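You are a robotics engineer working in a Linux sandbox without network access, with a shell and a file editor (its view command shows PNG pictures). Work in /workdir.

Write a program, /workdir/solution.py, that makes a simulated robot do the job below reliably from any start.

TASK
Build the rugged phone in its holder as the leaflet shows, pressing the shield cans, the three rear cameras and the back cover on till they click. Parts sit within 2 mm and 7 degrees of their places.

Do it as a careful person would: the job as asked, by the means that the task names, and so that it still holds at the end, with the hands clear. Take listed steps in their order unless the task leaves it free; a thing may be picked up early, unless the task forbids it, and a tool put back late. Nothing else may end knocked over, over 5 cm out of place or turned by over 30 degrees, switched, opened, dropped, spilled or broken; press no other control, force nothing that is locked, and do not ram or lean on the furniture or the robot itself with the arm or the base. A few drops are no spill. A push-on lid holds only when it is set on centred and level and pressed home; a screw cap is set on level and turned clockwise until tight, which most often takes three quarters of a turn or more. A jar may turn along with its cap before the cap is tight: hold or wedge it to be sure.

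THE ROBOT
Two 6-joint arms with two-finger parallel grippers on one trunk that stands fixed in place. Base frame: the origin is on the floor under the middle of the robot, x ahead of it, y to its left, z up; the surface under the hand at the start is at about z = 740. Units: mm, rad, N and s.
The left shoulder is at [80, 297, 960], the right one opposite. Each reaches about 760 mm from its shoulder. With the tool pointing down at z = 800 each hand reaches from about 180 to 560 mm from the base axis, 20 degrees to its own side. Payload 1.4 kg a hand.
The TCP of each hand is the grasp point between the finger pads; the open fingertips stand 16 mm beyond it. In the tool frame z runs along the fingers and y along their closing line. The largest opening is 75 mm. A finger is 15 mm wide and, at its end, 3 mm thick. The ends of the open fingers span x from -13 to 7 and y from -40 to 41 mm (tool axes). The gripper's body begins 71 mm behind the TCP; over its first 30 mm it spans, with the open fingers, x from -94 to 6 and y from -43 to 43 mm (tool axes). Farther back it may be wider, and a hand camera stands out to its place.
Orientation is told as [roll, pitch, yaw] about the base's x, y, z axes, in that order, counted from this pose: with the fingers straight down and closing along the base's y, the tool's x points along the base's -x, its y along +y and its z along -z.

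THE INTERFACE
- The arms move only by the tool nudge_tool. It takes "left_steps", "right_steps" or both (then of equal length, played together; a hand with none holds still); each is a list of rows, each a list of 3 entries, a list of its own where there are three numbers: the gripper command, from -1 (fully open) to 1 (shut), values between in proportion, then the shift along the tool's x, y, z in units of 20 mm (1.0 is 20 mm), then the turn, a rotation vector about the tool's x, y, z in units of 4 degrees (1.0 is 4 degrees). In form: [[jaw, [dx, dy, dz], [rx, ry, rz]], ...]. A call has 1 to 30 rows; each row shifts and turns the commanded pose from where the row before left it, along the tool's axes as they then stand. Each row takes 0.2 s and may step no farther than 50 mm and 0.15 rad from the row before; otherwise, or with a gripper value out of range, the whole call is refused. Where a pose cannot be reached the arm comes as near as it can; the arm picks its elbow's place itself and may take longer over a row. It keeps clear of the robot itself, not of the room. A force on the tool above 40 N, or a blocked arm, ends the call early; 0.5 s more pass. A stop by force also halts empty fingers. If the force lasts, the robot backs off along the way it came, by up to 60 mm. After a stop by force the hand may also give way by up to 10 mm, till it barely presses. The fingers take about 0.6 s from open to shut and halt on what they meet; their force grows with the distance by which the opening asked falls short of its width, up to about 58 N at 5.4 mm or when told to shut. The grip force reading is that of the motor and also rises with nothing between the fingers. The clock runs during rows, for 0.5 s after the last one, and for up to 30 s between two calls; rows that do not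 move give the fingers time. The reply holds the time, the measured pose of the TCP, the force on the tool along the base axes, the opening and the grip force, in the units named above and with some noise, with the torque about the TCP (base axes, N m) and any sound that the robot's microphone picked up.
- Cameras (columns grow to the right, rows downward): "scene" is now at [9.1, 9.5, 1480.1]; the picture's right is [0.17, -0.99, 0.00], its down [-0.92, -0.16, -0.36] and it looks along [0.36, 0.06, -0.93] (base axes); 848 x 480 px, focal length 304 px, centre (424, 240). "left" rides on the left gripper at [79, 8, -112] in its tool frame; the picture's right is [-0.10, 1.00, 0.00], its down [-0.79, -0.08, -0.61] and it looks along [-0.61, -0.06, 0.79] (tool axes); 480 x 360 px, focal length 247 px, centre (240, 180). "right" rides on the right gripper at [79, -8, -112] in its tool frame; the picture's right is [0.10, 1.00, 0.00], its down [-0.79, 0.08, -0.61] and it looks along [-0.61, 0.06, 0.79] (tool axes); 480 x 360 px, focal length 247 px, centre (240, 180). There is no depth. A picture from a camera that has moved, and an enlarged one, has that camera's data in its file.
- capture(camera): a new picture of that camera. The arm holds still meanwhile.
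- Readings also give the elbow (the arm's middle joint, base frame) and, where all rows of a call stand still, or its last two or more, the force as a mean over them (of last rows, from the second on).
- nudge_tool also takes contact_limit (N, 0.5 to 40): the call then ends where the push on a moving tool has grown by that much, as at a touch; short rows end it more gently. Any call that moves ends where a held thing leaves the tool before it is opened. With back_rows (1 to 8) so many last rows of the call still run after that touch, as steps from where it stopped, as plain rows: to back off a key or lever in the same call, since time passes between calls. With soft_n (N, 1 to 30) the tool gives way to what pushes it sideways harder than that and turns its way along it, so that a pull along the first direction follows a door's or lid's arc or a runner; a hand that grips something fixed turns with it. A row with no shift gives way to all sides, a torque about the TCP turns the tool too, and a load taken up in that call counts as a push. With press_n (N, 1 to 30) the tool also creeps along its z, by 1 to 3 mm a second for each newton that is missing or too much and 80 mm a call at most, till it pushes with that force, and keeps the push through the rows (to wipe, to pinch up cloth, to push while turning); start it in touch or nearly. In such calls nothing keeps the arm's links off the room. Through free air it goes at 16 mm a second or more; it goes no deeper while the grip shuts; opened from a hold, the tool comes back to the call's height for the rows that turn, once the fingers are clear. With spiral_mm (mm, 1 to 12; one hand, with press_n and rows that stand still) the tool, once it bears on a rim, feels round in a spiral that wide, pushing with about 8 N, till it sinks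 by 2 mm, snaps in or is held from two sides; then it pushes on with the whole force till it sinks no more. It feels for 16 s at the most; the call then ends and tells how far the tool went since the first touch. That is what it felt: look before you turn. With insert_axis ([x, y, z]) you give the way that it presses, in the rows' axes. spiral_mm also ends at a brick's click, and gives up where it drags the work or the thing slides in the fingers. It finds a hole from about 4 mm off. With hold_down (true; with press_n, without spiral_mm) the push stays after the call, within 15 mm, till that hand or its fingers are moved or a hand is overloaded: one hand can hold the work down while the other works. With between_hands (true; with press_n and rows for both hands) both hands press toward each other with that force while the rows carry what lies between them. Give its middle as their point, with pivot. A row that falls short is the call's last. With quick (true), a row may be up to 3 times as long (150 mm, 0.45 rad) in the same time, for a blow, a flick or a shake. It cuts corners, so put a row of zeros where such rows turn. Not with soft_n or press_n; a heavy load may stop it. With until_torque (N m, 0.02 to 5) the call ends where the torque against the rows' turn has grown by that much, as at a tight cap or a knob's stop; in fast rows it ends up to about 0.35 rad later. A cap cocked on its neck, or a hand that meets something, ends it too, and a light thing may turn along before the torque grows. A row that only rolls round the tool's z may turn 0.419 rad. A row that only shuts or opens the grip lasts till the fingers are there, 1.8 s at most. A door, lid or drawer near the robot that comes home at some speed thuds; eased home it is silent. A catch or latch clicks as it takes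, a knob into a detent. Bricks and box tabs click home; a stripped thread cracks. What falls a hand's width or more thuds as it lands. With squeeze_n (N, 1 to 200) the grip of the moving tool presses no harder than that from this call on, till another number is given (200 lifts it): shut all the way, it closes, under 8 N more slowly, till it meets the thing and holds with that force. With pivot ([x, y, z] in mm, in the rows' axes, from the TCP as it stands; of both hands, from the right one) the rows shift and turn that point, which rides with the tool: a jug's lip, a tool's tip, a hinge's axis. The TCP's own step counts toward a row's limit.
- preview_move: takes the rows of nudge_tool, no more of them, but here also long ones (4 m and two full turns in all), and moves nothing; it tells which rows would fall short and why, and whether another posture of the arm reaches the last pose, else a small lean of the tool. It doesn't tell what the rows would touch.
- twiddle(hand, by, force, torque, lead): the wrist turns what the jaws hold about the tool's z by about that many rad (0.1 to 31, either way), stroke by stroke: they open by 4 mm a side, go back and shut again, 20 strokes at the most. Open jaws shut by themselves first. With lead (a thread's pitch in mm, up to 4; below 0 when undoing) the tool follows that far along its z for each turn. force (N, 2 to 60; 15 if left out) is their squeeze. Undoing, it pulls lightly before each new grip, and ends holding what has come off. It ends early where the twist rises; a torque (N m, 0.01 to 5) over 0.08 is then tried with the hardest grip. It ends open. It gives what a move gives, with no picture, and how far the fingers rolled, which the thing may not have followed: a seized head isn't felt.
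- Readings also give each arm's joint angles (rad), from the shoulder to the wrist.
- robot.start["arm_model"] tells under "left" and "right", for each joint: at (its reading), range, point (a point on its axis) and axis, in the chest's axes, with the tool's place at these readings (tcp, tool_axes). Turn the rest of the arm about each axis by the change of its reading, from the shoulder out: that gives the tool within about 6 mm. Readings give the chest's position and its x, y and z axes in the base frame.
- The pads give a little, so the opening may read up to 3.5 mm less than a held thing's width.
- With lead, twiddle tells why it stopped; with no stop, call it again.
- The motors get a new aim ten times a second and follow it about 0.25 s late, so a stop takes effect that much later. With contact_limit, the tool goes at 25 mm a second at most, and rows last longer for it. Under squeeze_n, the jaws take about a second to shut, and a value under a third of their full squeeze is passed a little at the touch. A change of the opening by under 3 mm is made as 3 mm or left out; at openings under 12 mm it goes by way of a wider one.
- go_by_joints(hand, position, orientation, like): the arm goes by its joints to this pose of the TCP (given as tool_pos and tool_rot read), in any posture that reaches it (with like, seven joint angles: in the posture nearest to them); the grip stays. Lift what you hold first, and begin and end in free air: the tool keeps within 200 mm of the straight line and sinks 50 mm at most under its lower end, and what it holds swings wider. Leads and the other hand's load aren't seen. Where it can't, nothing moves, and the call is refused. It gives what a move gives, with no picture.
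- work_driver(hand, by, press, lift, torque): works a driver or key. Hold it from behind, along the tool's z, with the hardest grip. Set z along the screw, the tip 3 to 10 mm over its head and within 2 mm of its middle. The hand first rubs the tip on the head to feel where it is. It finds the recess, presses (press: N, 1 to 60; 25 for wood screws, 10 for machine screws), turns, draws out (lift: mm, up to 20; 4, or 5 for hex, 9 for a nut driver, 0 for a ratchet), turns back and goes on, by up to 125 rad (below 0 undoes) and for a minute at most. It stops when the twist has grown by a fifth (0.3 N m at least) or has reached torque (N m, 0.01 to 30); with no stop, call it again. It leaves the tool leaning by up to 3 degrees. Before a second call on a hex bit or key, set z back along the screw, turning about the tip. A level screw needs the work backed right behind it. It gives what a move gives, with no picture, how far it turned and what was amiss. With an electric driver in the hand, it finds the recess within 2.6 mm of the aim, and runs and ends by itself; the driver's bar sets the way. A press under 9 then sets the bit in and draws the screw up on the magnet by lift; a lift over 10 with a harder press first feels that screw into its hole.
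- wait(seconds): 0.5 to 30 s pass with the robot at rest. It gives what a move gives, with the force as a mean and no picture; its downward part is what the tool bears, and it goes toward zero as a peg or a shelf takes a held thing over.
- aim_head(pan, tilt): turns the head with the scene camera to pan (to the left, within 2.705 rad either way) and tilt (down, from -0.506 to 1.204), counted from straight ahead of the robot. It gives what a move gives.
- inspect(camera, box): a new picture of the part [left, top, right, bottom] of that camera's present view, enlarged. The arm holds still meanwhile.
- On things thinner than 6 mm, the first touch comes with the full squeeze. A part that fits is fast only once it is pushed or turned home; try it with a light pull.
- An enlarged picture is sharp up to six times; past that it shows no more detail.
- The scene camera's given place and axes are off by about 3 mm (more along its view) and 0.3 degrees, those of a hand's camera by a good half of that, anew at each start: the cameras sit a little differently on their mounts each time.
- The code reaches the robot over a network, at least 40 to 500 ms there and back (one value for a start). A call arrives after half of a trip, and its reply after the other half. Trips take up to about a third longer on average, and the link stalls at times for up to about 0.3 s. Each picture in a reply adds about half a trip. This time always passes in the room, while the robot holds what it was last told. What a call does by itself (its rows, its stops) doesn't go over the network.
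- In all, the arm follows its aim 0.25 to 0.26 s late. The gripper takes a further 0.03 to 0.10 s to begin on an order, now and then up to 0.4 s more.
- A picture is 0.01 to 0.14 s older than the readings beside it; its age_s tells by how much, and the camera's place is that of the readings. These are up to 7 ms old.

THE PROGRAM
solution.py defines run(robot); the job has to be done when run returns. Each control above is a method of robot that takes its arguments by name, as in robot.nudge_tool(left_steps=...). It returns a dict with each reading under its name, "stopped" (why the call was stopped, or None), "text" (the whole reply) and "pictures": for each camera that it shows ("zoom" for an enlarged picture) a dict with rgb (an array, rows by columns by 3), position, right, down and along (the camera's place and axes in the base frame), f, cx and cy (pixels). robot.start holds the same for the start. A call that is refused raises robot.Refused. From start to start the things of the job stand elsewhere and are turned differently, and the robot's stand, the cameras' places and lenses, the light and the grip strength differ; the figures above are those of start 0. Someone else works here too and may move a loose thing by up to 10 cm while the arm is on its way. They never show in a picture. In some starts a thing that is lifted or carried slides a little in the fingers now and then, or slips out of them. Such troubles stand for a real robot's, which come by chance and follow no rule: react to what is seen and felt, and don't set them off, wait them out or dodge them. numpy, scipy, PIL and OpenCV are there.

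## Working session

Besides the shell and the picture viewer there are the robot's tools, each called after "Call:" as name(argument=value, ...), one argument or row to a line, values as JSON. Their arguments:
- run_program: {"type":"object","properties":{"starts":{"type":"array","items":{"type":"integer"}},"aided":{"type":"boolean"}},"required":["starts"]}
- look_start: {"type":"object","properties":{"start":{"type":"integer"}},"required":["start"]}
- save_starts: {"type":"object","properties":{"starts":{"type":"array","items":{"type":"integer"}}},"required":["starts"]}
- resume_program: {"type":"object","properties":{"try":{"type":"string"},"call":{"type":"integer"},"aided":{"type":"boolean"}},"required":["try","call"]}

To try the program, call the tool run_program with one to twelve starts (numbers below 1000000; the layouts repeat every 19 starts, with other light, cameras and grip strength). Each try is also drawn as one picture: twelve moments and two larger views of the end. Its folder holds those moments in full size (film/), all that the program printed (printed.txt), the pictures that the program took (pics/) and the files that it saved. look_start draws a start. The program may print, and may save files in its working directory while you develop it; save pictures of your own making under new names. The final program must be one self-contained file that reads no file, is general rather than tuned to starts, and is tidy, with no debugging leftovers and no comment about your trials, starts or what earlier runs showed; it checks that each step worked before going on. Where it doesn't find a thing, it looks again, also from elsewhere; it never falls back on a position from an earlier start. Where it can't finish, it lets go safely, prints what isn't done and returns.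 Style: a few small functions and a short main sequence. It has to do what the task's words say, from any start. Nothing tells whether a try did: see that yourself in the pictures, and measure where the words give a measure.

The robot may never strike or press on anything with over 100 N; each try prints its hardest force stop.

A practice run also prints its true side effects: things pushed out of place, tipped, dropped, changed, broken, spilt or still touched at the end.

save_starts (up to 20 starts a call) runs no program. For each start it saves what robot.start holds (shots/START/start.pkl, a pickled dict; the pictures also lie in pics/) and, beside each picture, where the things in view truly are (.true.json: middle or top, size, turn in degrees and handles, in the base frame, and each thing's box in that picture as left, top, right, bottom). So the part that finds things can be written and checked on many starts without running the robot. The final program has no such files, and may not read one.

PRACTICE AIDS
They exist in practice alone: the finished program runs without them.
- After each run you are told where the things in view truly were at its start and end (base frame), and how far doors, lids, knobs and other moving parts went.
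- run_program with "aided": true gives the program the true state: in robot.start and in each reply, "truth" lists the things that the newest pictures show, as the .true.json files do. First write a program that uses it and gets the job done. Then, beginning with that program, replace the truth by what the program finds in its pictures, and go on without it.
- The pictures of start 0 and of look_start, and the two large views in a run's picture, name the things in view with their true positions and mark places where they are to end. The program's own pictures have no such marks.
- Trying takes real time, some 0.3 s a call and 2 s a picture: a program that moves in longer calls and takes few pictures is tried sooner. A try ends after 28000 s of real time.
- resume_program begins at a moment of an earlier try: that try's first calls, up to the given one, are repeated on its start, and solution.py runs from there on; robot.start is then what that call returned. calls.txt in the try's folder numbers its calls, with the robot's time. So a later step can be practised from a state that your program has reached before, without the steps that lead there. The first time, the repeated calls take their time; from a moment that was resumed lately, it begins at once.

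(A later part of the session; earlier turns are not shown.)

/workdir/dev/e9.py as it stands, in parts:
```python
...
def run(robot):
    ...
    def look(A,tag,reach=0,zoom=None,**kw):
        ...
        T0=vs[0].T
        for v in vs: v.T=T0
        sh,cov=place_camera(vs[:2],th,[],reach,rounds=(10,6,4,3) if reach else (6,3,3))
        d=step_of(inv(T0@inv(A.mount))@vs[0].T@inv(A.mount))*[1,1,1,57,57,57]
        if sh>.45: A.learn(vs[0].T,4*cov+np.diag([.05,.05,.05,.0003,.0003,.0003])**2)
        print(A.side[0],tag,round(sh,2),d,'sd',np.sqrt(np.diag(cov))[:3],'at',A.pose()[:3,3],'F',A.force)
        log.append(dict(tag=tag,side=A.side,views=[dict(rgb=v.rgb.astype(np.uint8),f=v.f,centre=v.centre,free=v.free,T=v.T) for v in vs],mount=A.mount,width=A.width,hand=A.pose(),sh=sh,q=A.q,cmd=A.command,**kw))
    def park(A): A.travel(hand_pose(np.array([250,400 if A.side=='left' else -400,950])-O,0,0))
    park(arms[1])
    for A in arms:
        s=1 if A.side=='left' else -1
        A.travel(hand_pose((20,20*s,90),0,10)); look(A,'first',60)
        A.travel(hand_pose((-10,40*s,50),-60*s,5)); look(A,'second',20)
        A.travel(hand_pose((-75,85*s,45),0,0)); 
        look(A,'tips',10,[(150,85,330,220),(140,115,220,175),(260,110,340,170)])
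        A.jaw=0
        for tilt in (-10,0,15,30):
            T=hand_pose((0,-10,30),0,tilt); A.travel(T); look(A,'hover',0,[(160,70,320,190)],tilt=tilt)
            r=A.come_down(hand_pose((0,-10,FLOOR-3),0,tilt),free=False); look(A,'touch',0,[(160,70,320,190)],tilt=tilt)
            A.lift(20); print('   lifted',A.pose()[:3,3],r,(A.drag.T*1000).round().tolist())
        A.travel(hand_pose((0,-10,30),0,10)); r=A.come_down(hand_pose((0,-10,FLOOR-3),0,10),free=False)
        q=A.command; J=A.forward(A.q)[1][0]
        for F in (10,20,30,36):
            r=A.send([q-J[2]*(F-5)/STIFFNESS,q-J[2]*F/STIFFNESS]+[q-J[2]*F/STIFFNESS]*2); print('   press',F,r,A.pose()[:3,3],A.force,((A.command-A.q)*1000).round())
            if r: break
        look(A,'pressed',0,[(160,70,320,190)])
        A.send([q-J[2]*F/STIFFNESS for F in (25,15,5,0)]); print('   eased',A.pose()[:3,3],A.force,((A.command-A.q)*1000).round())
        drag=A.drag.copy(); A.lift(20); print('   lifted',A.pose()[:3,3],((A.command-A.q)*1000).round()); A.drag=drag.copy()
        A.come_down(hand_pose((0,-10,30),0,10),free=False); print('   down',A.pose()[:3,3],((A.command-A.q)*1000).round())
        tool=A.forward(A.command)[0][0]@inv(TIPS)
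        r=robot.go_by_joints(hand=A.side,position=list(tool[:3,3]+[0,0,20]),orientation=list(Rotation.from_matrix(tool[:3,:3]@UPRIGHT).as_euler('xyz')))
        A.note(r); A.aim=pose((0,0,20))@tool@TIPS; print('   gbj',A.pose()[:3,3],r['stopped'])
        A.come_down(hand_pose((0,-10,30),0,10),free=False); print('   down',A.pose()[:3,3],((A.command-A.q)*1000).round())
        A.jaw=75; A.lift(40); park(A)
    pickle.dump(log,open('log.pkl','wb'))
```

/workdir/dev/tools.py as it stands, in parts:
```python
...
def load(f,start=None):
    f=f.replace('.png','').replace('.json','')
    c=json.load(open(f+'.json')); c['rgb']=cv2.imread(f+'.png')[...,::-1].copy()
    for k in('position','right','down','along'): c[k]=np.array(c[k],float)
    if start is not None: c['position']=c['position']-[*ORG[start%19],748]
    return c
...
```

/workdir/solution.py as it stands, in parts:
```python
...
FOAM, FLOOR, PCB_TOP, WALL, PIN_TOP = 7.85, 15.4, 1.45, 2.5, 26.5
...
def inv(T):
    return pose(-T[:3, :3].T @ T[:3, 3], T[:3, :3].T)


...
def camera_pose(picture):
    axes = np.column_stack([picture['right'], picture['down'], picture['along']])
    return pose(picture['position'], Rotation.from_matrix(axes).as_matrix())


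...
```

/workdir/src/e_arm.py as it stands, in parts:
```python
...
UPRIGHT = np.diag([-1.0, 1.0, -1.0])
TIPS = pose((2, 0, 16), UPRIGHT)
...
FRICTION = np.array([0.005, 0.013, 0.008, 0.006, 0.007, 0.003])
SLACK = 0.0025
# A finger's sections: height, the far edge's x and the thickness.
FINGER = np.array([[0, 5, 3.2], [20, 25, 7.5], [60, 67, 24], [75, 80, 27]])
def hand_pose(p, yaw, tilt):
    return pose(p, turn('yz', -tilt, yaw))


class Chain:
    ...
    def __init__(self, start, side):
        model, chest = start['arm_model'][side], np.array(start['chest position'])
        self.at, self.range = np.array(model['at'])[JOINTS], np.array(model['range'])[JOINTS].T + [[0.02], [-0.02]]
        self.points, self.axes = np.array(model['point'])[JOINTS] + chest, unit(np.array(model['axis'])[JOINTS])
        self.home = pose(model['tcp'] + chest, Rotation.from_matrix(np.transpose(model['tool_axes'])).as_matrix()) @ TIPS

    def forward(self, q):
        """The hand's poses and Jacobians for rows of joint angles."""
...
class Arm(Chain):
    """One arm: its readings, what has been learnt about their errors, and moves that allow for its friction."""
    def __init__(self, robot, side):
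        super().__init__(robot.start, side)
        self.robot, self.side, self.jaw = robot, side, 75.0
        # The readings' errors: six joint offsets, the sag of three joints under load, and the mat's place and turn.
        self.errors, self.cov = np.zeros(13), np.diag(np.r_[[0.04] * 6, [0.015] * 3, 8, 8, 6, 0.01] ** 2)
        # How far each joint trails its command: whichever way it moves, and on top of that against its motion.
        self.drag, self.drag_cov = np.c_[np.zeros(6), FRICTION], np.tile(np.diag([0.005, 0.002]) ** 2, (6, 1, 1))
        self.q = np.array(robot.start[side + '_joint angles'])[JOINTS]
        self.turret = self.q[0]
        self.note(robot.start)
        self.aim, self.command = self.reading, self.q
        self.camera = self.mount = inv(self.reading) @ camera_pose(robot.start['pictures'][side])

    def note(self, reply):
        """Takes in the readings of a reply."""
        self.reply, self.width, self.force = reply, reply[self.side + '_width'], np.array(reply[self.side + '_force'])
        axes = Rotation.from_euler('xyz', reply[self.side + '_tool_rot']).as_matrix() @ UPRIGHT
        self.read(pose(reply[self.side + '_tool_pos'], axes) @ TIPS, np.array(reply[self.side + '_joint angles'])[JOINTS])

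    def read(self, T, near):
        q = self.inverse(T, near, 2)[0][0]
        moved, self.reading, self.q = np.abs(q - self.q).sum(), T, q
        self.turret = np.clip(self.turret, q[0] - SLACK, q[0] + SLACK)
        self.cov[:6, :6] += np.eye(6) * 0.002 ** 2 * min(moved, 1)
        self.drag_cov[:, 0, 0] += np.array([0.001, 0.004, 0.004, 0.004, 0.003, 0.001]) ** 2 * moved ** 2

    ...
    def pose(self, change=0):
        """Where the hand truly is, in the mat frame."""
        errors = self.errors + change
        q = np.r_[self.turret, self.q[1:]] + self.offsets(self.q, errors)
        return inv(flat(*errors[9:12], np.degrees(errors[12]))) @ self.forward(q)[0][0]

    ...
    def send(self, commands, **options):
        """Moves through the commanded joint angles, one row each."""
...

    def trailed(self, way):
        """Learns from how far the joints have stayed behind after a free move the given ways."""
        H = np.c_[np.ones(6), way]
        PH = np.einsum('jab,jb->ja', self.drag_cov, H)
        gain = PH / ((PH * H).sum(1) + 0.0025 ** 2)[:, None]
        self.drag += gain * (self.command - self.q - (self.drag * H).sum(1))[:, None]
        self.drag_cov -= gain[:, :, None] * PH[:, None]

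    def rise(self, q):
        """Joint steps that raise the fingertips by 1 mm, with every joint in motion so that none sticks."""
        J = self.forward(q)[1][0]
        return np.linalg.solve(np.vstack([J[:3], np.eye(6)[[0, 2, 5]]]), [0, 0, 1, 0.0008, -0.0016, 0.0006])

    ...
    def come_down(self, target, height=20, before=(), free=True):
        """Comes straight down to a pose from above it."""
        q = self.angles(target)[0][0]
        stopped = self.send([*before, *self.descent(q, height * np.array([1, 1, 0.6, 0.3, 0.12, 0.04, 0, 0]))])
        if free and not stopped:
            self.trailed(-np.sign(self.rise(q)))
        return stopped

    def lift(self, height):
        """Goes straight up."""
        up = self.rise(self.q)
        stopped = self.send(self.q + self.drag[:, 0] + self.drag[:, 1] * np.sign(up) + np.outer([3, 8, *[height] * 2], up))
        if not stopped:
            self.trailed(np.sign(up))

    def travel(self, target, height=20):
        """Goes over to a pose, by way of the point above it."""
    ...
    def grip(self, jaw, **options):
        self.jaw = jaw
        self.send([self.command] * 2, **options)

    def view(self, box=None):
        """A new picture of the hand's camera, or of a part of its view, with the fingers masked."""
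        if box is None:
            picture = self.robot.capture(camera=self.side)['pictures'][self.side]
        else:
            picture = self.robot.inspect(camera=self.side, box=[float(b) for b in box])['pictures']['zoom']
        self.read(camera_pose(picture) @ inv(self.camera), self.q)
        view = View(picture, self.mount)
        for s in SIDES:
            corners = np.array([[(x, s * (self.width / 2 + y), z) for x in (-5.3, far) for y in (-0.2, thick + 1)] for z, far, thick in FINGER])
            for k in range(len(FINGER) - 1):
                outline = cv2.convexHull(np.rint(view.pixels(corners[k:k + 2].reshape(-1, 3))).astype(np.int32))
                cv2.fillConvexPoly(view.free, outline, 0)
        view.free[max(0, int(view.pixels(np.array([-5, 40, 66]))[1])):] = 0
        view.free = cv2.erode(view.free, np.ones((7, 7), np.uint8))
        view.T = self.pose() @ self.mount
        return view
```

View /workdir/v/a.png

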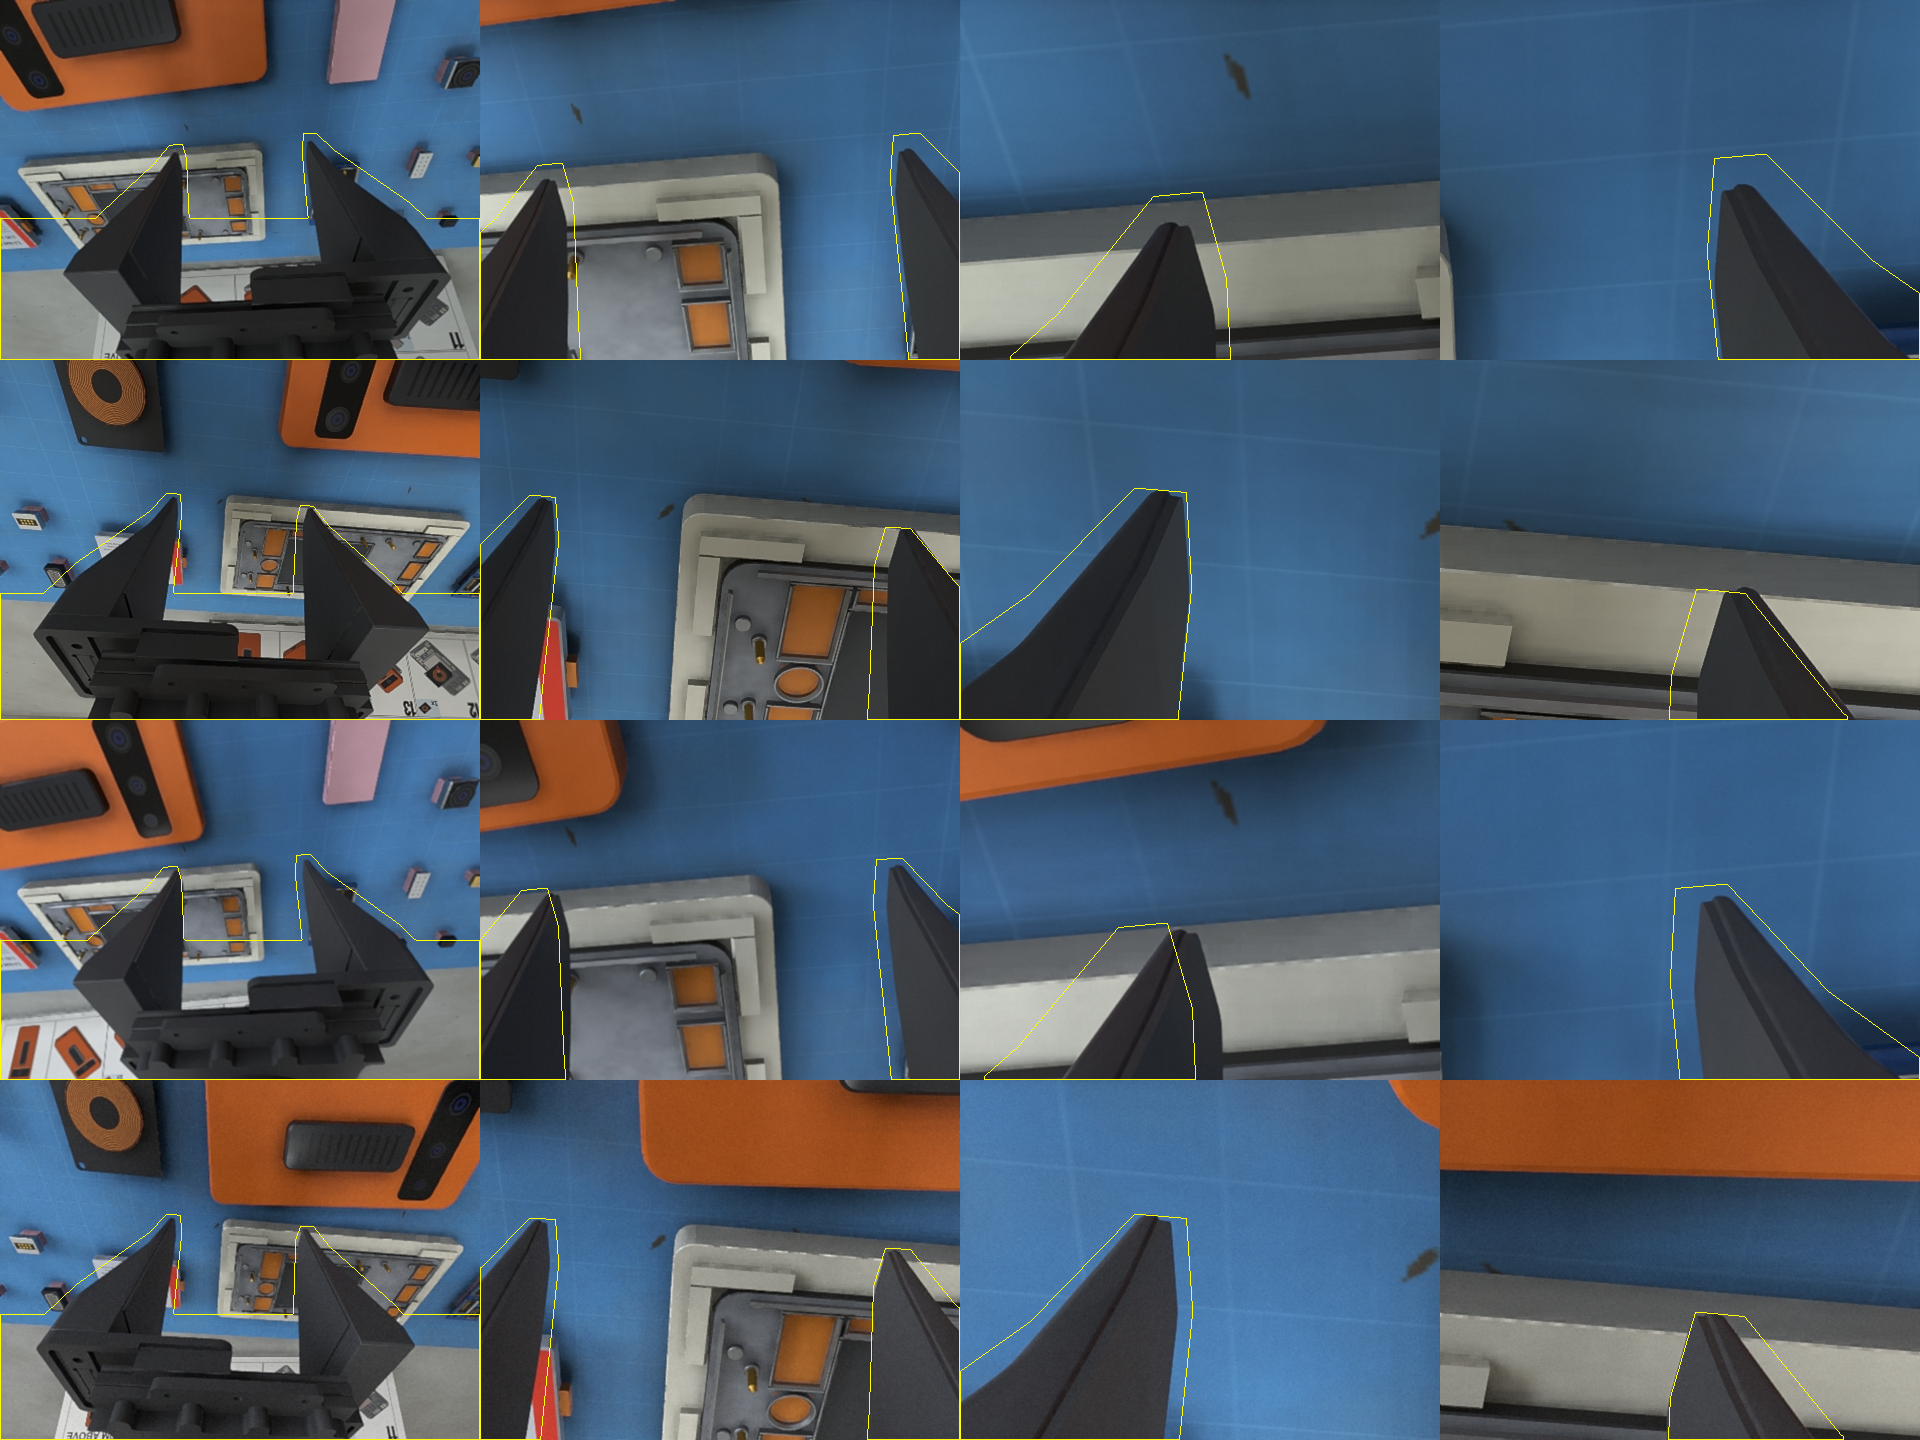

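```bash
cd /workdir && python3 - <<'EOF'
s=open('src/e_arm.py').read()
s=s.replace("""        self.points, self.axes =""","""        self.range[0, 2] = BENT
        self.points, self.axes =""")
s=s.replace("SLACK = 0.0025\n","SLACK, BENT = 0.0025, 0.42\n")
s=s.replace("np.array([-5, 40, 66])","np.array([-5, 40, 74])")
s=s.replace("""    def trailed(self, way):""","""    def reset(self, command):
        \"\"\"Goes to a command by its absolute pose: a stop or a push leaves the robot's own aim elsewhere.\"\"\"
        self.command = np.clip(command, *self.range)
        self.aim = self.forward(self.command)[0][0]
        tool = self.aim @ inv(TIPS)
        self.note(self.robot.go_by_joints(hand=self.side, position=list(tool[:3, 3]), like=list(np.insert(self.command, 2, 0)),
                                          orientation=list(Rotation.from_matrix(tool[:3, :3] @ UPRIGHT).as_euler('xyz'))))

    def trailed(self, way):""")
s=s.replace("""        self.camera = self.mount = inv(self.reading) @ camera_pose(robot.start['pictures'][side])
""","""        self.camera = self.mount = inv(self.reading) @ camera_pose(robot.start['pictures'][side])
        self.reset(self.q)
""")
open('src/e_arm.py','w').write(s)
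s=open('dev/e9.py').read()
i=s.index("    park(arms[1])")
s=s[:i]+'''    park(arms[1])
    for A in arms:
        s=1 if A.side=='left' else -1
        A.travel(hand_pose((0,20*s,90),0,15)); look(A,'first',60)
        A.travel(hand_pose((-10,40*s,50),-60*s,10)); look(A,'second',20)
        A.travel(hand_pose((-68,275 if s>0 else -170,30),0,0))
        look(A,'tips',10,[(160,40,320,160),(140,115,220,175),(260,110,340,170)])
        A.grip(0); A.grip(0)
        look(A,'shut',0,[(160,40,320,160),(200,112,280,172)])
        A.lift(20)
        for tilt in (0,10,20,30):
            T=hand_pose((-12,-10,30),-30*s,tilt); A.travel(T); look(A,'hover',0,[(160,70,320,190)],tilt=tilt)
            r=A.come_down(hand_pose((-12,-10,FLOOR-9),-30*s,tilt),free=False); look(A,'touch',0,[(160,70,320,190)],tilt=tilt)
            A.lift(20); print('   lifted',A.pose()[:3,3],r,(A.drag.T*1000).round().tolist(),((A.command-A.q)*1000).round())
        for tilt in (10,25):
          A.travel(hand_pose((-10,-10,30),-30*s,tilt)); r=A.come_down(hand_pose((-10,-10,FLOOR-3),-30*s,tilt),free=False); q=A.q.copy()
          for F in (10,20,30,30):
            ax=(A.pose()@inv(TIPS))[:3,:3].T@[0,0,-1]
            r=A.send([A.command]*8,press_n=F,insert_axis=list(ax),hold_down=True); print('   press',F,r,A.pose()[:3,3],A.force,((A.q-q)*1000).round(),A.reply['text'][:60])
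            if r: break
          look(A,'pressed',0,[(160,70,320,190)])
          A.reset(q+A.rise(q)*15); print('   reset',A.pose()[:3,3],A.force,((A.command-A.q)*1000).round(),A.reply['stopped'])
        A.jaw=75; A.lift(40); park(A)
    pickle.dump(log,open('log.pkl','wb'))
'''
open('dev/e9.py','w').write(s)
EOF
cat src/[a-e]_*.py dev/e9.py > solution.py
```

```text
(no output)
```

Call:
run_program(
  starts=[8,16,11],
  aided=true,
)

```text
start 8: the program ran to its end; ended at 235 s after 129 calls; force stops 1, the hardest at 40 N; side effects: none; picture: runs/016_start8/film.png
truly, at the start (base frame, mm): earpiece middle [503.0, 261.0, 759.0], turned 0.0 degrees; selfie camera middle [503.0, 311.0, 759.0], turned -90.0 degrees; headphone socket middle [503.0, 358.0, 759.0], turned -90.0 degrees; loudspeaker middle [503.0, -219.0, 759.0], turned -90.0 degrees; sim reader middle [438.0, -219.0, 759.0], turned 0.0 degrees; antenna strip middle [448.0, -279.0, 759.0], turned -90.0 degrees; antenna strip middle [403.0, -279.0, 759.0], turned -90.0 degrees; main board middle [463.0, 196.0, 758.0], turned -90.0 degrees; camera bracket middle [299.0, 296.0, 751.0], turned -106.0 degrees; charge port board middle [333.0, -219.0, 758.0], turned -90.0 degrees; port guard middle [333.0, -279.0, 759.0], turned -90.0 degrees; flat battery middle [473.0, -132.0, 760.0], turned -90.0 degrees; charging coil middle [338.0, -134.0, 758.0], turned -90.0 degrees; long shield can middle [433.0, 261.0, 758.0], turned -90.0 degrees; short shield can middle [433.0, 311.0, 758.0], turned 0.0 degrees; large camera middle [363.0, 261.0, 760.0], turned -90.0 degrees
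truly, at the end (base frame, mm): earpiece middle [504.0, 261.0, 759.0], turned 0.0 degrees; headphone socket middle [504.0, 358.0, 759.0], turned -90.0 degrees; loudspeaker middle [503.0, -219.0, 759.0], turned -90.0 degrees; vibration motor middle [503.0, -279.0, 759.0], turned -90.0 degrees; sim reader middle [438.0, -219.0, 759.0], turned 0.0 degrees; antenna strip middle [448.0, -279.0, 759.0], turned -90.0 degrees; antenna strip middle [403.0, -279.0, 759.0], turned -90.0 degrees; main board middle [464.0, 196.0, 758.0], turned -90.0 degrees; camera bracket middle [300.0, 296.0, 751.0], turned -106.0 degrees; charge port board middle [333.0, -219.0, 758.0], turned -90.0 degrees; port guard middle [333.0, -279.0, 759.0], turned -90.0 degrees; flat battery middle [473.0, -132.0, 760.0], turned -90.0 degrees; charging coil middle [333.0, -138.0, 758.0], turned -100.0 degrees; long shield can middle [434.0, 261.0, 758.0], turned -90.0 degrees; large camera middle [364.0, 261.0, 760.0], turned -90.0 degrees; medium camera middle [364.0, 311.0, 760.0], turned -90.0 degrees
, -27.0, 30.0], [2.0, -11.0, 14.0, 87.0, 38.0, -3.0]] [ 39. -89. -88.   9.  33.  34.]
r hover 0.13 [-0.8   0.84  2.7   1.16  0.99  1.  ] sd [0.23 0.25 0.63] at [ -81.06 -126.92   -0.67] F [-3.6 -3.2  2. ]
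r touch 0.13 [-0.64  0.55  2.89  1.59  0.52  0.65] sd [0.22 0.21 0.52] at [ -81.07 -126.52   -0.88] F [-4.  -3.3  1.1]
   lifted [ -81.92 -127.29   -0.45] None [[41.0, -187.0, 61.0, -307.0, -49.0, 44.0], [-3.0, -60.0, 82.0, 202.0, 57.0, -8.0]] [  49. -139.  -49.  -61.   34.   45.]
r hover 0.13 [-0.6   0.69  2.45  1.26  0.78  0.76] sd [0.19 0.21 0.53] at [ -81.12 -126.43   -0.99] F [-4.  -3.1 -0.2]
r touch 0.14 [-0.64  0.45  2.92  1.64  0.49  0.68] sd [0.22 0.22 0.52] at [ -81.18 -126.15   -1.08] F [-4.  -3.3  0.9]
   lifted [ -81.49 -126.45   -0.95] None [[52.0, -278.0, 193.0, -494.0, -58.0, 54.0], [-8.0, -114.0, 171.0, 329.0, 68.0, -13.0]] [  56. -178.   -4. -116.   38.   51.]
   press 10 None [ -82.21 -126.78   -0.61] [-3.9 -3.   0.8] [ 0.  1. -1.  0. -0.  0.] clock: 195.7
left_tool_pos: [252.4, 402.0, 965.2]
left_tool_
   press 20 None [ -82.01 -126.65   -0.69] [-3.9 -3.6  0.6] [ 0.  1. -2.  0. -0.  0.] clock: 196.8
left_tool_pos: [252.4, 402.0, 965.2]
left_tool_
   press 30 None [ -81.92 -126.55   -0.84] [-3.5 -2.5  1.4] [ 0.  2. -3.  0. -0.  0.] clock: 198.1
left_tool_pos: [252.4, 402.0, 965.2]
left_tool_
   press 30 None [ -81.92 -126.55   -0.84] [-3.8 -2.5  1.1] [ 0.  2. -3.  0. -0.  0.] clock: 199.2
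left_tool_pos: [252.4, 402.0, 965.2]
left_tool_
r pressed 0.16 [ 0.11 -1.33  1.34  1.27  0.96 -1.21] sd [0.19 0.27 0.67] at [ -81.78 -126.2    -1.19] F [-3.8 -2.5  1.1]
   reset [ -76.43 -123.92    1.84] [ 4.   2.9 -0.3] [  6. -17.   0.   0.   6.   3.] None
   press 10 None [-12.06   2.34  14.89] [-1.4 -1.  10.5] [  0.  -1.   9. -15.  -2.  -2.] clock: 215.4
left_tool_pos: [252.4, 402.0, 965.2]
left_tool_
   press 20 None [-2.98  9.87 13.98] [-6.4 -4.4 15.8] [  1.   7.  13. -77.  -1.  -3.] clock: 218.0
left_tool_pos: [252.4, 402.0, 965.2]
left_tool_
   press 30 None [14.03 23.78 12.69] [-9.5 -7.1 26.9] [   1.   28.   18. -193.    1.   -6.] clock: 220.5
left_tool_pos: [252.4, 402.0, 965.2]
left_tool_
   press 30 None [12.32 22.95  7.24] [-11.8 -10.1  31.2] [   0.   38.   19. -196.   -1.   -6.] clock: 223.2
left_tool_pos: [252.4, 402.0, 965.2]
left_tool_
r pressed 0.17 [ 0.97 -0.22 -1.25 -0.44 -0.23 -0.5 ] sd [0.13 0.05 0.18] at [12.2  22.88  6.54] F [-11.8 -10.1  31.2]
   reset [-12.24  -4.23  16.43] [ 1.   0.  -1.4] [  7. -27.  -6.  16.  11.   7.] None

start 16: the program ran to its end; ended at 173 s after 129 calls; force stops 2, the hardest at 40 N; side effects: none; picture: runs/016_start16/film.png
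truly, at the start (base frame, mm): earpiece middle [503.0, 261.0, 759.0], turned 0.0 degrees; selfie camera middle [503.0, 311.0, 759.0], turned -90.0 degrees; headphone socket middle [503.0, 358.0, 759.0], turned -90.0 degrees; loudspeaker middle [503.0, -219.0, 759.0], turned -90.0 degrees; vibration motor middle [503.0, -279.0, 759.0], turned -90.0 degrees; sim reader middle [438.0, -219.0, 759.0], turned 0.0 degrees; antenna strip middle [448.0, -279.0, 759.0], turned -90.0 degrees; antenna strip middle [403.0, -279.0, 759.0], turned -90.0 degrees; main board middle [463.0, 196.0, 758.0], turned -90.0 degrees; camera bracket middle [284.0, 375.0, 751.0], turned 47.0 degrees; charge port board middle [333.0, -219.0, 758.0], turned -90.0 degrees; port guard middle [333.0, -279.0, 759.0], turned -90.0 degrees; flat battery middle [473.0, -132.0, 760.0], turned -90.0 degrees; charging coil middle [338.0, -134.0, 758.0], turned -90.0 degrees; long shield can middle [433.0, 261.0, 758.0], turned -90.0 degrees; short shield can middle [433.0, 311.0, 758.0], turned 0.0 degrees
truly, at the end (base frame, mm): earpiece middle [504.0, 261.0, 759.0], turned 0.0 degrees; headphone socket middle [504.0, 358.0, 759.0], turned -90.0 degrees; loudspeaker middle [503.0, -219.0, 759.0], turned -90.0 degrees; vibration motor middle [503.0, -279.0, 759.0], turned -90.0 degrees; sim reader middle [438.0, -219.0, 759.0], turned 0.0 degrees; antenna strip middle [448.0, -279.0, 759.0], turned -90.0 degrees; antenna strip middle [403.0, -279.0, 759.0], turned -90.0 degrees; main board middle [464.0, 196.0, 758.0], turned -90.0 degrees; camera bracket middle [284.0, 375.0, 751.0], turned 47.0 degrees; charge port board middle [333.0, -219.0, 758.0], turned -90.0 degrees; port guard middle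 [333.0, -279.0, 759.0], turned -90.0 degrees; flat battery middle [473.0, -132.0, 760.0], turned -90.0 degrees; charging coil middle [332.0, -138.0, 758.0], turned -96.0 degrees; long shield can middle [434.0, 261.0, 758.0], turned -90.0 degrees; large camera middle [364.0, 261.0, 760.0], turned -90.0 degrees; medium camera middle [364.0, 311.0, 760.0], turned -90.0 degrees
-126.0, 9.0, -141.0, -17.0, 17.0], [0.0, -21.0, 30.0, 97.0, 35.0, 5.0]] [  43. -118.  -39.   -7.   39.   29.]
r hover 0.14 [ 2.26  0.02 -7.44 -2.09 -1.14 -0.08] sd [0.19 0.17 0.32] at [ -79.02 -123.21   -3.23] F [1.  0.4 0.8]
r touch 0.12 [ 1.08  0.17 -4.4   0.09 -0.61 -0.71] sd [0.21 0.24 0.44] at [ -78.89 -123.07   -3.29] F [0.8 0.5 0.7]
   lifted [ -78.83 -123.21   -3.52] None [[48.0, -237.0, 142.0, -341.0, -35.0, 23.0], [-5.0, -76.0, 107.0, 216.0, 51.0, 3.0]] [  56. -176.   13.  -80.   42.   35.]
r hover 0.15 [ 2.2  -0.23 -5.37  0.05 -2.48 -1.3 ] sd [0.19 0.2  0.36] at [ -78.92 -123.08   -3.25] F [ 0.4 -0.3  0.8]
r touch 0.12 [ 2.02 -0.09 -5.    0.2  -2.64 -1.32] sd [0.2  0.22 0.38] at [ -78.94 -123.09   -3.22] F [0.8 0.3 0.7]
   lifted [ -78.68 -123.07   -3.6 ] None [[61.0, -335.0, 283.0, -531.0, -41.0, 28.0], [-11.0, -134.0, 200.0, 346.0, 60.0, 2.0]] [  64. -218.   59. -136.   48.   39.]
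   press 10 None [ -78.31 -122.79   -3.78] [ 0.7 -0.4  0.9] [ 0.  1. -1.  0. -0.  0.] clock: 141.3
left_tool_pos: [258.0, 401.4, 962.0]
left_tool_
   press 20 None [ -78.31 -122.79   -3.78] [-0.4  0.4 -0.3] [ 0.  1. -1.  0. -0.  0.] clock: 142.1
left_tool_pos: [258.0, 401.4, 962.0]
left_tool_
   press 30 None [ -78.31 -122.79   -3.78] [0.3 0.6 1. ] [ 0.  1. -1.  0. -0.  0.] clock: 142.9
left_tool_pos: [258.0, 401.4, 962.0]
left_tool_
   press 30 None [ -79.23 -123.51   -3.09] [0.8 0.1 0.2] [ 0. -4.  6.  0.  0.  0.] clock: 143.7
left_tool_pos: [258.0, 401.4, 962.0]
left_tool_
r pressed 0.14 [ 3.15 -0.77 -7.79 -1.25 -2.31 -0.84] sd [0.19 0.18 0.31] at [ -79.03 -123.13   -3.1 ] F [0.8 0.1 0.2]
   reset [ -70.94 -118.83    1.2 ] [-1.3 -0.9  1.1] [  3. -11.   3.   0.   6.   5.] None
   press 10 None [-14.05   1.2   16.83] [-1.7 -0.6 10.5] [ 1.  1.  3. -6.  1.  1.] clock: 157.3
left_tool_pos: [258.0, 401.4, 962.0]
left_tool_
   press 20 None [-7.36  6.71 15.59] [-6.5 -4.5 16.1] [  2.   7.   8. -54.   2.   0.] clock: 159.5
left_tool_pos: [258.0, 401.4, 961.9]
left_tool_
   press 30 None [11.16 22.63 13.8 ] [-9.6 -7.8 23.8] [   2.   31.    9. -177.    3.    1.] clock: 161.7
left_tool_pos: [258.0, 401.4, 961.9]
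left_tool_
   press 30 None [12.89 24.21  8.65] [-10.7  -8.4  30.3] [   3.   45.   10. -200.    2.    0.] clock: 163.9
left_tool_pos: [258.0, 401.4, 961.9]
left_tool_
r pressed 0.15 [ 1.56 -0.47 -2.22  1.25 -1.85  0.74] sd [0.14 0.06 0.18] at [12.51 23.87  7.95] F [-10.7  -8.4  30.3]
   reset [-13.57  -3.23  19.32] [ 1.8  0.7 -2. ] [  6. -27.  -5.  19.  12.   7.] None

start 11: the program ran to its end; ended at 195 s after 129 calls; force stops 1, the hardest at 48 N; side effects: none; picture: runs/016_start11/film.png
truly, at the start (base frame, mm): earpiece middle [503.0, 211.0, 759.0], turned 0.0 degrees; selfie camera middle [503.0, 261.0, 759.0], turned -90.0 degrees; headphone socket middle [503.0, 308.0, 759.0], turned -90.0 degrees; loudspeaker middle [503.0, -269.0, 759.0], turned -90.0 degrees; vibration motor middle [503.0, -329.0, 759.0], turned -90.0 degrees; sim reader middle [438.0, -269.0, 759.0], turned 0.0 degrees; antenna strip middle [448.0, -329.0, 759.0], turned -90.0 degrees; antenna strip middle [403.0, -329.0, 759.0], turned -90.0 degrees; main board middle [463.0, 146.0, 758.0], turned -90.0 degrees; camera bracket middle [290.0, 271.0, 751.0], turned -139.0 degrees; charge port board middle [333.0, -269.0, 758.0], turned -90.0 degrees; port guard middle [333.0, -329.0, 759.0], turned -90.0 degrees; flat battery middle [473.0, -182.0, 760.0], turned -90.0 degrees; charging coil middle [338.0, -184.0, 758.0], turned -90.0 degrees; long shield can middle [433.0, 211.0, 758.0], turned -90.0 degrees; short shield can middle [433.0, 261.0, 758.0], turned 0.0 degrees
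truly, at the end (base frame, mm): earpiece middle [504.0, 211.0, 759.0], turned 0.0 degrees; loudspeaker middle [503.0, -269.0, 759.0], turned -90.0 degrees; vibration motor middle [503.0, -329.0, 759.0], turned -90.0 degrees; sim reader middle [438.0, -269.0, 759.0], turned 0.0 degrees; antenna strip middle [448.0, -329.0, 759.0], turned -90.0 degrees; antenna strip middle [403.0, -329.0, 759.0], turned -90.0 degrees; main board middle [464.0, 146.0, 758.0], turned -90.0 degrees; camera bracket middle [291.0, 271.0, 751.0], turned -139.0 degrees; charge port board middle [333.0, -269.0, 758.0], turned -90.0 degrees; port guard middle [333.0, -329.0, 759.0], turned -90.0 degrees; flat battery middle [473.0, -182.0, 760.0], turned -90.0 degrees; charging coil middle [338.0, -184.0, 758.0], turned -90.0 degrees; long shield can middle [434.0, 211.0, 758.0], turned -90.0 degrees; large camera middle [364.0, 211.0, 760.0], turned -90.0 degrees; medium camera middle [364.0, 261.0, 760.0], turned -90.0 degrees; small camera middle [364.0, 308.0, 760.0], turned -90.0 degrees
 0.08] at [-8.53 -8.94 16.88] F [2.4 2.6 4.9]
   lifted [-6.46 -9.94 40.91] None [[7.0, -15.0, 6.0, -4.0, -10.0, -1.0], [4.0, 12.0, 8.0, 6.0, 8.0, 5.0]] [ 11. -24.  -1.   1.   0.   7.]
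r hover 0.2 [ 0.22 -0.02 -1.04  1.67 -0.94  0.46] sd [0.06 0.07 0.13] at [-12.18 -10.72  30.42] F [-1.1  1.1  0.8]
r touch 0.25 [ 0.06  0.56  0.92  1.68  0.77 -0.29] sd [0.04 0.05 0.12] at [-10.3   -9.75  16.2 ] F [0.5 0.1 7. ]
   lifted [ -8.58 -10.94  38.8 ] None [[7.0, -12.0, 7.0, -6.0, -10.0, 0.0], [4.0, 12.0, 7.0, 5.0, 9.0, 5.0]] [ 10. -22.   1.  -2.  -1.   7.]
r hover 0.2 [ 0.34  0.91 -1.62 -1.61 -2.17  0.1 ] sd [0.05 0.08 0.17] at [-10.68  -8.55  32.45] F [-0.8 -0.3  0.6]
r touch 0.25 [-1.14  1.47  3.4   0.72 -0.9  -0.08] sd [0.05 0.06 0.15] at [-10.67 -11.85  15.5 ] F [-2.1  0.1  6.5]
   lifted [ -9.79 -14.94  33.63] None [[7.0, -10.0, 7.0, -3.0, -9.0, 1.0], [4.0, 12.0, 8.0, 7.0, 8.0, 5.0]] [ 10. -23.  -5.   9.  -2.   7.]
   press 10 None [-8.41 -9.95 15.98] [1.  0.3 9.2] [ 1.  3. -1. -2.  0.  1.] clock: 162.9
left_tool_pos: [300.9, 396.5, 953.3]
left_tool_
   press 20 None [-8.37 -9.91 14.01] [-2.7 -2.7 16.5] [ 2.  6.  1. -7.  1.  2.] clock: 165.1
left_tool_pos: [300.9, 396.5, 953.3]
left_tool_
   press 30 None [-8.01 -9.51 11.94] [-7.5 -4.7 26.5] [  3.  20. -15.   3.  -0.   1.] clock: 167.3
left_tool_pos: [300.9, 396.5, 953.2]
left_tool_
   press 30 None [-7.66 -9.17 11.52] [-7.2 -4.9 28.8] [  4.  28. -29.  13.  -1.   2.] clock: 169.6
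left_tool_pos: [300.9, 396.5, 953.2]
left_tool_
r pressed 0.21 [-0.19 -0.03  2.25  0.81  4.58 -1.66] sd [0.07 0.05 0.12] at [-7.49 -8.89 11.62] F [-7.2 -4.9 28.8]
   reset [-12.82 -15.33  19.53] [ 1.5  1.1 -2. ] [  4. -34.   9. -13.  15.   4.] None
   press 10 None [-10.77  -7.47  14.99] [-2.4 -1.3 10.6] [ 1.  2.  3. -7.  1.  1.] clock: 178.9
left_tool_pos: [301.0, 396.4, 953.2]
left_tool_
   press 20 None [-10.8   -7.55  13.25] [-6.9 -5.6 19. ] [  2.   5.   5. -12.   1.   2.] clock: 181.1
left_tool_pos: [301.0, 396.4, 953.1]
left_tool_
   press 30 None [-10.09  -7.    11.78] [-13.1  -9.3  29.1] [  2.  11.   1. -14.   1.   1.] clock: 183.4
left_tool_pos: [301.0, 396.5, 953.1]
left_tool_
   press 30 None [-8.87 -6.17 11.65] [-11.8  -8.6  29.5] [  2.  16.  -6. -13.   1.   2.] clock: 185.6
left_tool_pos: [301.0, 396.4, 953.1]
left_tool_
r pressed 0.17 [ 0.17  0.69  0.02  1.33  0.8  -0.6 ] sd [0.07 0.05 0.15] at [-8.66 -5.91 11.7 ] F [-11.8  -8.6  29.5]
   reset [-13.98 -13.04  17.98] [ 0.9  0.1 -1.1] [  1. -27.  -8.   9.   4.   1.] None
```

```bash
cd /workdir && for s in 8 16 11; do grep -v '^left_tool' runs/016_start$s/printed.txt | cut -c1-170 | head -$([ $s = 8 ] && echo 40 || echo 0); done; grep -v '^left_tool' runs/016_start11/printed.txt | cut -c1-170 | sed -n '1,5p;28,36p'
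```

```text
l first 0.15 [-11.04  12.63  -5.03   2.97   6.41   1.69] sd [0.43 0.34 0.43] at [ 0.81 24.03 90.51] F [-0.3 -1.1  0.3]
l second 0.79 [-5.36  6.86 -4.02 -0.6   3.72 -5.79] sd [0.13 0.13 0.17] at [-3.56 46.28 44.49] F [-1.   0.1  0.6]
l tips 0.78 [-2.93 -2.64 -1.02  0.09 -0.11  0.11] sd [0.05 0.05 0.15] at [-72.28 272.52  28.65] F [ 0.1 -1.4  0.5]
l shut 0.78 [ 0.12  0.09 -0.4   0.07  0.02  0.04] sd [0.05 0.05 0.12] at [-73.22 272.56  26.83] F [ 0.9 -0.6  0.1]
l hover 0.43 [ 0.18  0.22 -1.24 -0.43  0.36 -0.15] sd [0.05 0.05 0.07] at [-11.63  -8.23  28.25] F [-1.  -0.4  0.5]
l touch 0.85 [-0.96  1.06 -0.3  -0.07 -0.1   0.01] sd [0.03 0.02 0.05] at [-9.64 -8.85 12.48] F [-4.4  1.6  2.8]
   lifted [-8.41 -6.68 32.16] None [[-2.0, -1.0, -6.0, 2.0, -5.0, -3.0], [3.0, 13.0, 7.0, 7.0, 7.0, 4.0]] [  1. -15. -13.   8.   2.   2.]
l hover 0.83 [ 1.94 -0.21 -0.72  0.04  0.03 -0.11] sd [0.04 0.03 0.05] at [ -8.78 -10.66  27.31] F [ 0.8 -1.2  0.1]
l touch 0.83 [ 0.63 -0.27  0.5   0.04  0.13  0.03] sd [0.03 0.02 0.05] at [ -8.46 -11.45  13.28] F [ 0.  -0.5  2.3]
   lifted [-7.88 -8.89 34.91] None [[-2.0, -4.0, -4.0, 2.0, -5.0, -2.0], [3.0, 12.0, 8.0, 7.0, 7.0, 4.0]] [  1. -14. -15.  10.   2.   3.]
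l hover 0.82 [-0.32  0.01  0.41  0.05  0.25 -0.04] sd [0.03 0.02 0.05] at [-11.45  -9.39  30.22] F [ 0.5 -0.9  0.9]
l touch 0.82 [0.11 0.25 1.12 0.08 0.07 0.04] sd [0.03 0.02 0.05] at [-9.55 -9.05 14.14] F [-0.8  0.9  4.8]
   lifted [-6.39 -6.74 37.91] None [[-1.0, -2.0, 1.0, -2.0, -4.0, -1.0], [4.0, 12.0, 8.0, 7.0, 8.0, 4.0]] [  5. -13.  -4.   2.   6.   6.]
l hover 0.82 [ 0.2  -1.23 -0.04 -0.08 -0.01 -0.13] sd [0.03 0.02 0.05] at [-10.16 -10.07  31.58] F [ 0.3 -0.3  1.4]
l touch 0.77 [ 0.41  1.22  0.96  0.06 -0.08  0.08] sd [0.02 0.01 0.05] at [-7.1  -9.83 15.22] F [-0.5 -0.2  3.9]
   lifted [-6.23 -5.92 35.18] None [[-1.0, 0.0, -2.0, 1.0, -2.0, 0.0], [4.0, 13.0, 7.0, 6.0, 8.0, 5.0]] [  5. -13.  -8.   6.   6.   8.]
   press 10 None [-8.99 -9.54 13.75] [-1.   0.2  9.8] [ 1.  5. -2. -1. -0.  1.] clock: 91.8
   press 20 None [-9.16 -9.56 11.58] [-6.3  3.9 18. ] [ 2. 11. -5. -2. -1.  1.] clock: 94.3
   press 30 None [ -8.54 -10.06   9.21] [-7.1  5.  27.1] [  4.  30. -32.  17.  -1.   0.] clock: 96.9
   press 30 None [ -8.33 -10.17   8.87] [-5.6  5.  28.9] [  4.  36. -42.  25.  -1.   1.] clock: 99.5
l pressed 0.39 [-0.09  0.72 -0.16  0.33  1.81  0.44] sd [0.04 0.03 0.08] at [ -7.71 -10.56   8.06] F [-5.6  5.  28.9]
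   reset [-12.77  -4.96  18.22] [ 5.7 -3.   0.1] [  3. -35.  13. -12.  13.   2.] None
   press 10 None [-8.18 -8.44 14.44] [-4.9  2.8 10.2] [ 1.  4. -0. -4.  0.  1.] clock: 111.3
   press 20 None [ -7.34 -10.37  12.5 ] [-8.2  5.4 18.9] [ 3. 13. -6. -9. -0.  1.] clock: 113.9
   press 30 None [ -2.66 -14.59  10.89] [-11.3   7.8  28.9] [  5.  28. -22. -20.   2.   2.] clock: 116.4
   press 30 None [  4.04 -20.01  10.53] [-9.8  8.2 29.5] [  6.  39. -31. -50.   2.   2.] clock: 119.0
l pressed 0.21 [ 0.13  0.33 -0.14  0.24  0.14  0.19] sd [0.04 0.02 0.08] at [  4.64 -20.55   9.97] F [-9.8  8.2 29.5]
   reset [-10.06  -6.31  20.87] [ 3.4 -1.9 -2.7] [  3. -30.  10.  -2.   7.   2.] None
r first 0.83 [ 0.05  5.73 -2.21  1.49 -1.5  -2.69] sd [0.16 0.12 0.15] at [  1.53 -14.35  89.24] F [0.  0.3 1.6]
r second 0.77 [ 2.14  0.11 -0.5   0.01  0.16 -0.39] sd [0.1  0.11 0.14] at [-11.67 -40.27  43.72] F [1.3 1.6 0.7]
r tips 0.88 [ 0.73 -4.27  1.8   0.17 -0.41 -0.15] sd [0.05 0.06 0.1 ] at [ -64.67 -173.69   34.52] F [-0.8  1.1  0.9]
r shut 0.87 [-0.08 -0.24 -0.4   0.09  0.05  0.02] sd [0.04 0.05 0.09] at [ -66.27 -174.38   32.43] F [1.6 0.5 0.2]
r hover 0.1 [ 0.13 -0.83 -1.71 -1.23  4.19 -1.02] sd [0.31 0.22 0.57] at [ -81.33 -127.5    -0.2 ] F [2.6 1.7 3.9]
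r touch 0.13 [-0.98  0.68  2.96  1.41  0.82  0.82] sd [0.2 0.2 0.5] at [ -81.27 -127.44   -0.24] F [-4.4 -4.2  1. ]
   lifted [ -82.26 -128.19    0.07] None [[8.0, -16.0, -41.0, 62.0, 32.0, 6.0], [7.0, 12.0, 11.0, 9.0, 9.0, 4.0]] [ 19. -29. -54.  74.  43.  14.]
r hover 0.12 [-0.6   0.66  2.2   1.11  1.01  0.89] sd [0.2  0.24 0.61] at [ -81.11 -127.29   -0.31] F [-4.3 -3.8  1. ]
r touch 0.14 [-0.73  0.84  2.62  1.35  0.77  0.8 ] sd [0.21 0.25 0.62] at [ -81.14 -127.21   -0.44] F [-4.5 -3.3  1.4]
   lifted [ -81.64 -127.48   -0.37] None [[27.0, -89.0, -53.0, -116.0, -27.0, 30.0], [2.0, -11.0, 14.0, 87.0, 38.0, -3.0]] [ 39. -89. -88.   9.  33.  34.]
r hover 0.13 [-0.8   0.84  2.7   1.16  0.99  1.  ] sd [0.23 0.25 0.63] at [ -81.06 -126.92   -0.67] F [-3.6 -3.2  2. ]
r touch 0.13 [-0.64  0.55  2.89  1.59  0.52  0.65] sd [0.22 0.21 0.52] at [ -81.07 -126.52   -0.88] F [-4.  -3.3  1.1]
l first 0.82 [-2.75 -4.91  2.79  2.53 -2.82  0.3 ] sd [0.18 0.11 0.14] at [-2.6  17.44 91.78] F [-0.5 -0.3  1. ]
l second 0.77 [-1.26  3.81  0.5  -0.06  0.34  0.28] sd [0.11 0.14 0.16] at [-8.01 43.89 48.41] F [-1.8  1.4  0.7]
l tips 0.82 [-2.95 -1.87  2.41 -0.27 -0.08  0.01] sd [0.05 0.05 0.14] at [-70.8  274.41  32.7 ] F [-2.3 -0.3  1.9]
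l shut 0.79 [ 0.25  0.08 -0.16  0.01  0.11 -0.  ] sd [0.05 0.04 0.13] at [-71.07 274.8   32.2 ] F [-1.8  0.4  0.8]
l hover 0.1 [ 1.09 -1.07 -2.4   1.11  0.17  0.79] sd [0.22 0.21 0.48] at [-77.16 130.61   2.78] F [ 5.9 -2.6  1.1]
   reset [-21.64 -19.68  20.19] [ 0.2  0.3 -2.4] [  3. -29.  -8.   6.   9.   3.] None
r first 0.83 [ 0.27 -3.7  -0.39 -2.96  0.57 -0.02] sd [0.16 0.14 0.16] at [  4.25 -27.42  92.84] F [0.  0.5 1.1]
r second 0.75 [-2.11 -3.5   0.54  0.13  0.19 -0.33] sd [0.11 0.12 0.14] at [ -7.41 -45.15  47.13] F [0.  0.6 0.8]
r tips 0.84 [-1.91  2.22  0.3   0.42 -0.42 -0.02] sd [0.04 0.05 0.1 ] at [ -69.62 -168.98   32.03] F [-0.2  0.9  0.9]
r shut 0.83 [-0.1  -0.22 -0.01  0.05 -0.04  0.03] sd [0.04 0.05 0.09] at [ -70.34 -169.17   30.47] F [ 0.2 -0.6  0.5]
r hover 0.47 [-0.17  0.5  -0.77  0.25  1.3   1.02] sd [0.05 0.05 0.09] at [-10.56 -11.95  28.18] F [-1.9  0.3  0.6]
r touch 0.75 [-1.52 -0.06  1.64 -0.44  0.12 -0.7 ] sd [0.03 0.03 0.06] at [-13.34 -15.85  17.43] F [-0.3  0.8  6.1]
   lifted [-13.65 -16.51  35.96] None [[7.0, -12.0, 11.0, -7.0, -8.0, -2.0], [4.0, 14.0, 8.0, 6.0, 8.0, 5.0]] [ 11. -25.   0.   2.   1.   4.]
r hover 0.45 [ 1.15  1.02 -0.82 -0.7  -1.61 -0.67] sd [0.04 0.04 0.11] at [-14.18 -12.24  23.97] F [ 1.7  1.7 -0.6]
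```

```bash
cd /workdir && cat > dev/t14.py <<'EOF'
exec(open('/workdir/dev/lib.py').read())
st=pickle.load(open('shots/8/start.pkl','rb'))
log=pickle.load(open('runs/016_start8/log.pkl','rb'))
l=[l for l in log if l['side']=='right' and l['tag']=='shut'][0]
class Rb:
    start=st
    def go_by_joints(**k): return st
A=Arm(Rb,'right'); A.errors[9:12]=460,36,748
A.q=l['q']; A.command=l['cmd']; print(A.q,A.rise(A.q)*1000)
def send(c,**k):
    c=np.array(c); print(np.c_[A.forward(np.clip(c,*A.range))[0][:,:3,3]-[460,36,748],c]); A.command=c[-1]
A.send=send; A.trailed=lambda w:0
A.lift(20); A.travel(hand_pose((-12,-10,30),30,0))
EOF
python3 dev/t14.py; sed -n 70,82p runs/016_start8/calls.txt
```

```text
[0.41 0.73 1.57 0.88 1.58 0.36] [ 0.8  -1.65 -1.6   3.47  1.75  0.6 ]
[[ -66.48 -175.72   45.37    0.41    0.71    1.56    0.89    1.59    0.36]
 [ -66.63 -175.78   50.42    0.42    0.7     1.55    0.91    1.6     0.37]
 [ -67.24 -176.03   62.66    0.43    0.68    1.53    0.95    1.62    0.37]
 [ -67.24 -176.03   62.66    0.43    0.68    1.53    0.95    1.62    0.37]]
[[ -67.67 -174.89   61.27    0.43    0.69    1.53    0.96    1.62    0.37]
 [ -68.93 -171.53   57.18    0.44    0.71    1.51    0.97    1.62    0.36]
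 [ -70.95 -166.12   50.6     0.46    0.75    1.48    0.98    1.62    0.35]
 [ -73.65 -158.93   41.85    0.48    0.8     1.43    1.01    1.62    0.34]
 [ -76.88 -150.32   31.37    0.5     0.86    1.38    1.04    1.62    0.32]
 [ -80.48 -140.72   19.68    0.53    0.93    1.3     1.08    1.61    0.3 ]
 [ -84.27 -130.61    7.38    0.56    1.02    1.21    1.13    1.61    0.27]
 [ -88.06 -120.51   -4.92    0.59    1.1     1.11    1.18    1.61    0.25]
 [ -91.66 -110.91  -16.6     0.62    1.2     0.99    1.25    1.61    0.23]
 [ -94.89 -102.3   -27.08    0.64    1.29    0.87    1.32    1.6     0.21]
 [ -97.59  -95.11  -35.83    0.66    1.38    0.73    1.4     1.6     0.19]
 [ -99.62  -89.7   -42.42    0.68    1.47    0.59    1.47    1.6     0.18]
 [ -96.75  -82.94  -49.8     0.69    1.54    0.46    1.52    1.6     0.17]
 [ -96.26  -81.02  -58.65    0.69    1.58    0.4     1.57    1.6     0.17]
 [ -96.26  -81.02  -58.65    0.69    1.58    0.4     1.57    1.6     0.17]
 [ -98.02  -82.48  -61.76    0.69    1.58    0.41    1.55    1.59    0.16]
 [ -99.36  -83.56  -64.06    0.68    1.59    0.42    1.53    1.58    0.16]
 [-101.04  -84.91  -65.87    0.68    1.6     0.42    1.52    1.57    0.16]
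 [-101.36  -85.16  -67.22    0.68    1.6     0.43    1.51    1.57    0.16]
 [-101.37  -85.16  -68.02    0.68    1.6     0.43    1.51    1.56    0.16]
 [-101.37  -85.16  -68.02    0.68    1.6     0.43    1.51    1.56    0.16]]
70 144.3 s capture
71 150.0 s nudge_tool
72 150.4 s capture
73 151.2 s inspect
74 151.9 s inspect
75 152.6 s inspect
76 154.9 s nudge_tool
77 156.4 s nudge_tool
78 157.0 s capture
79 157.6 s inspect
80 158.3 s inspect
81 160.6 s nudge_tool
82 165.6 s nudge_tool
```

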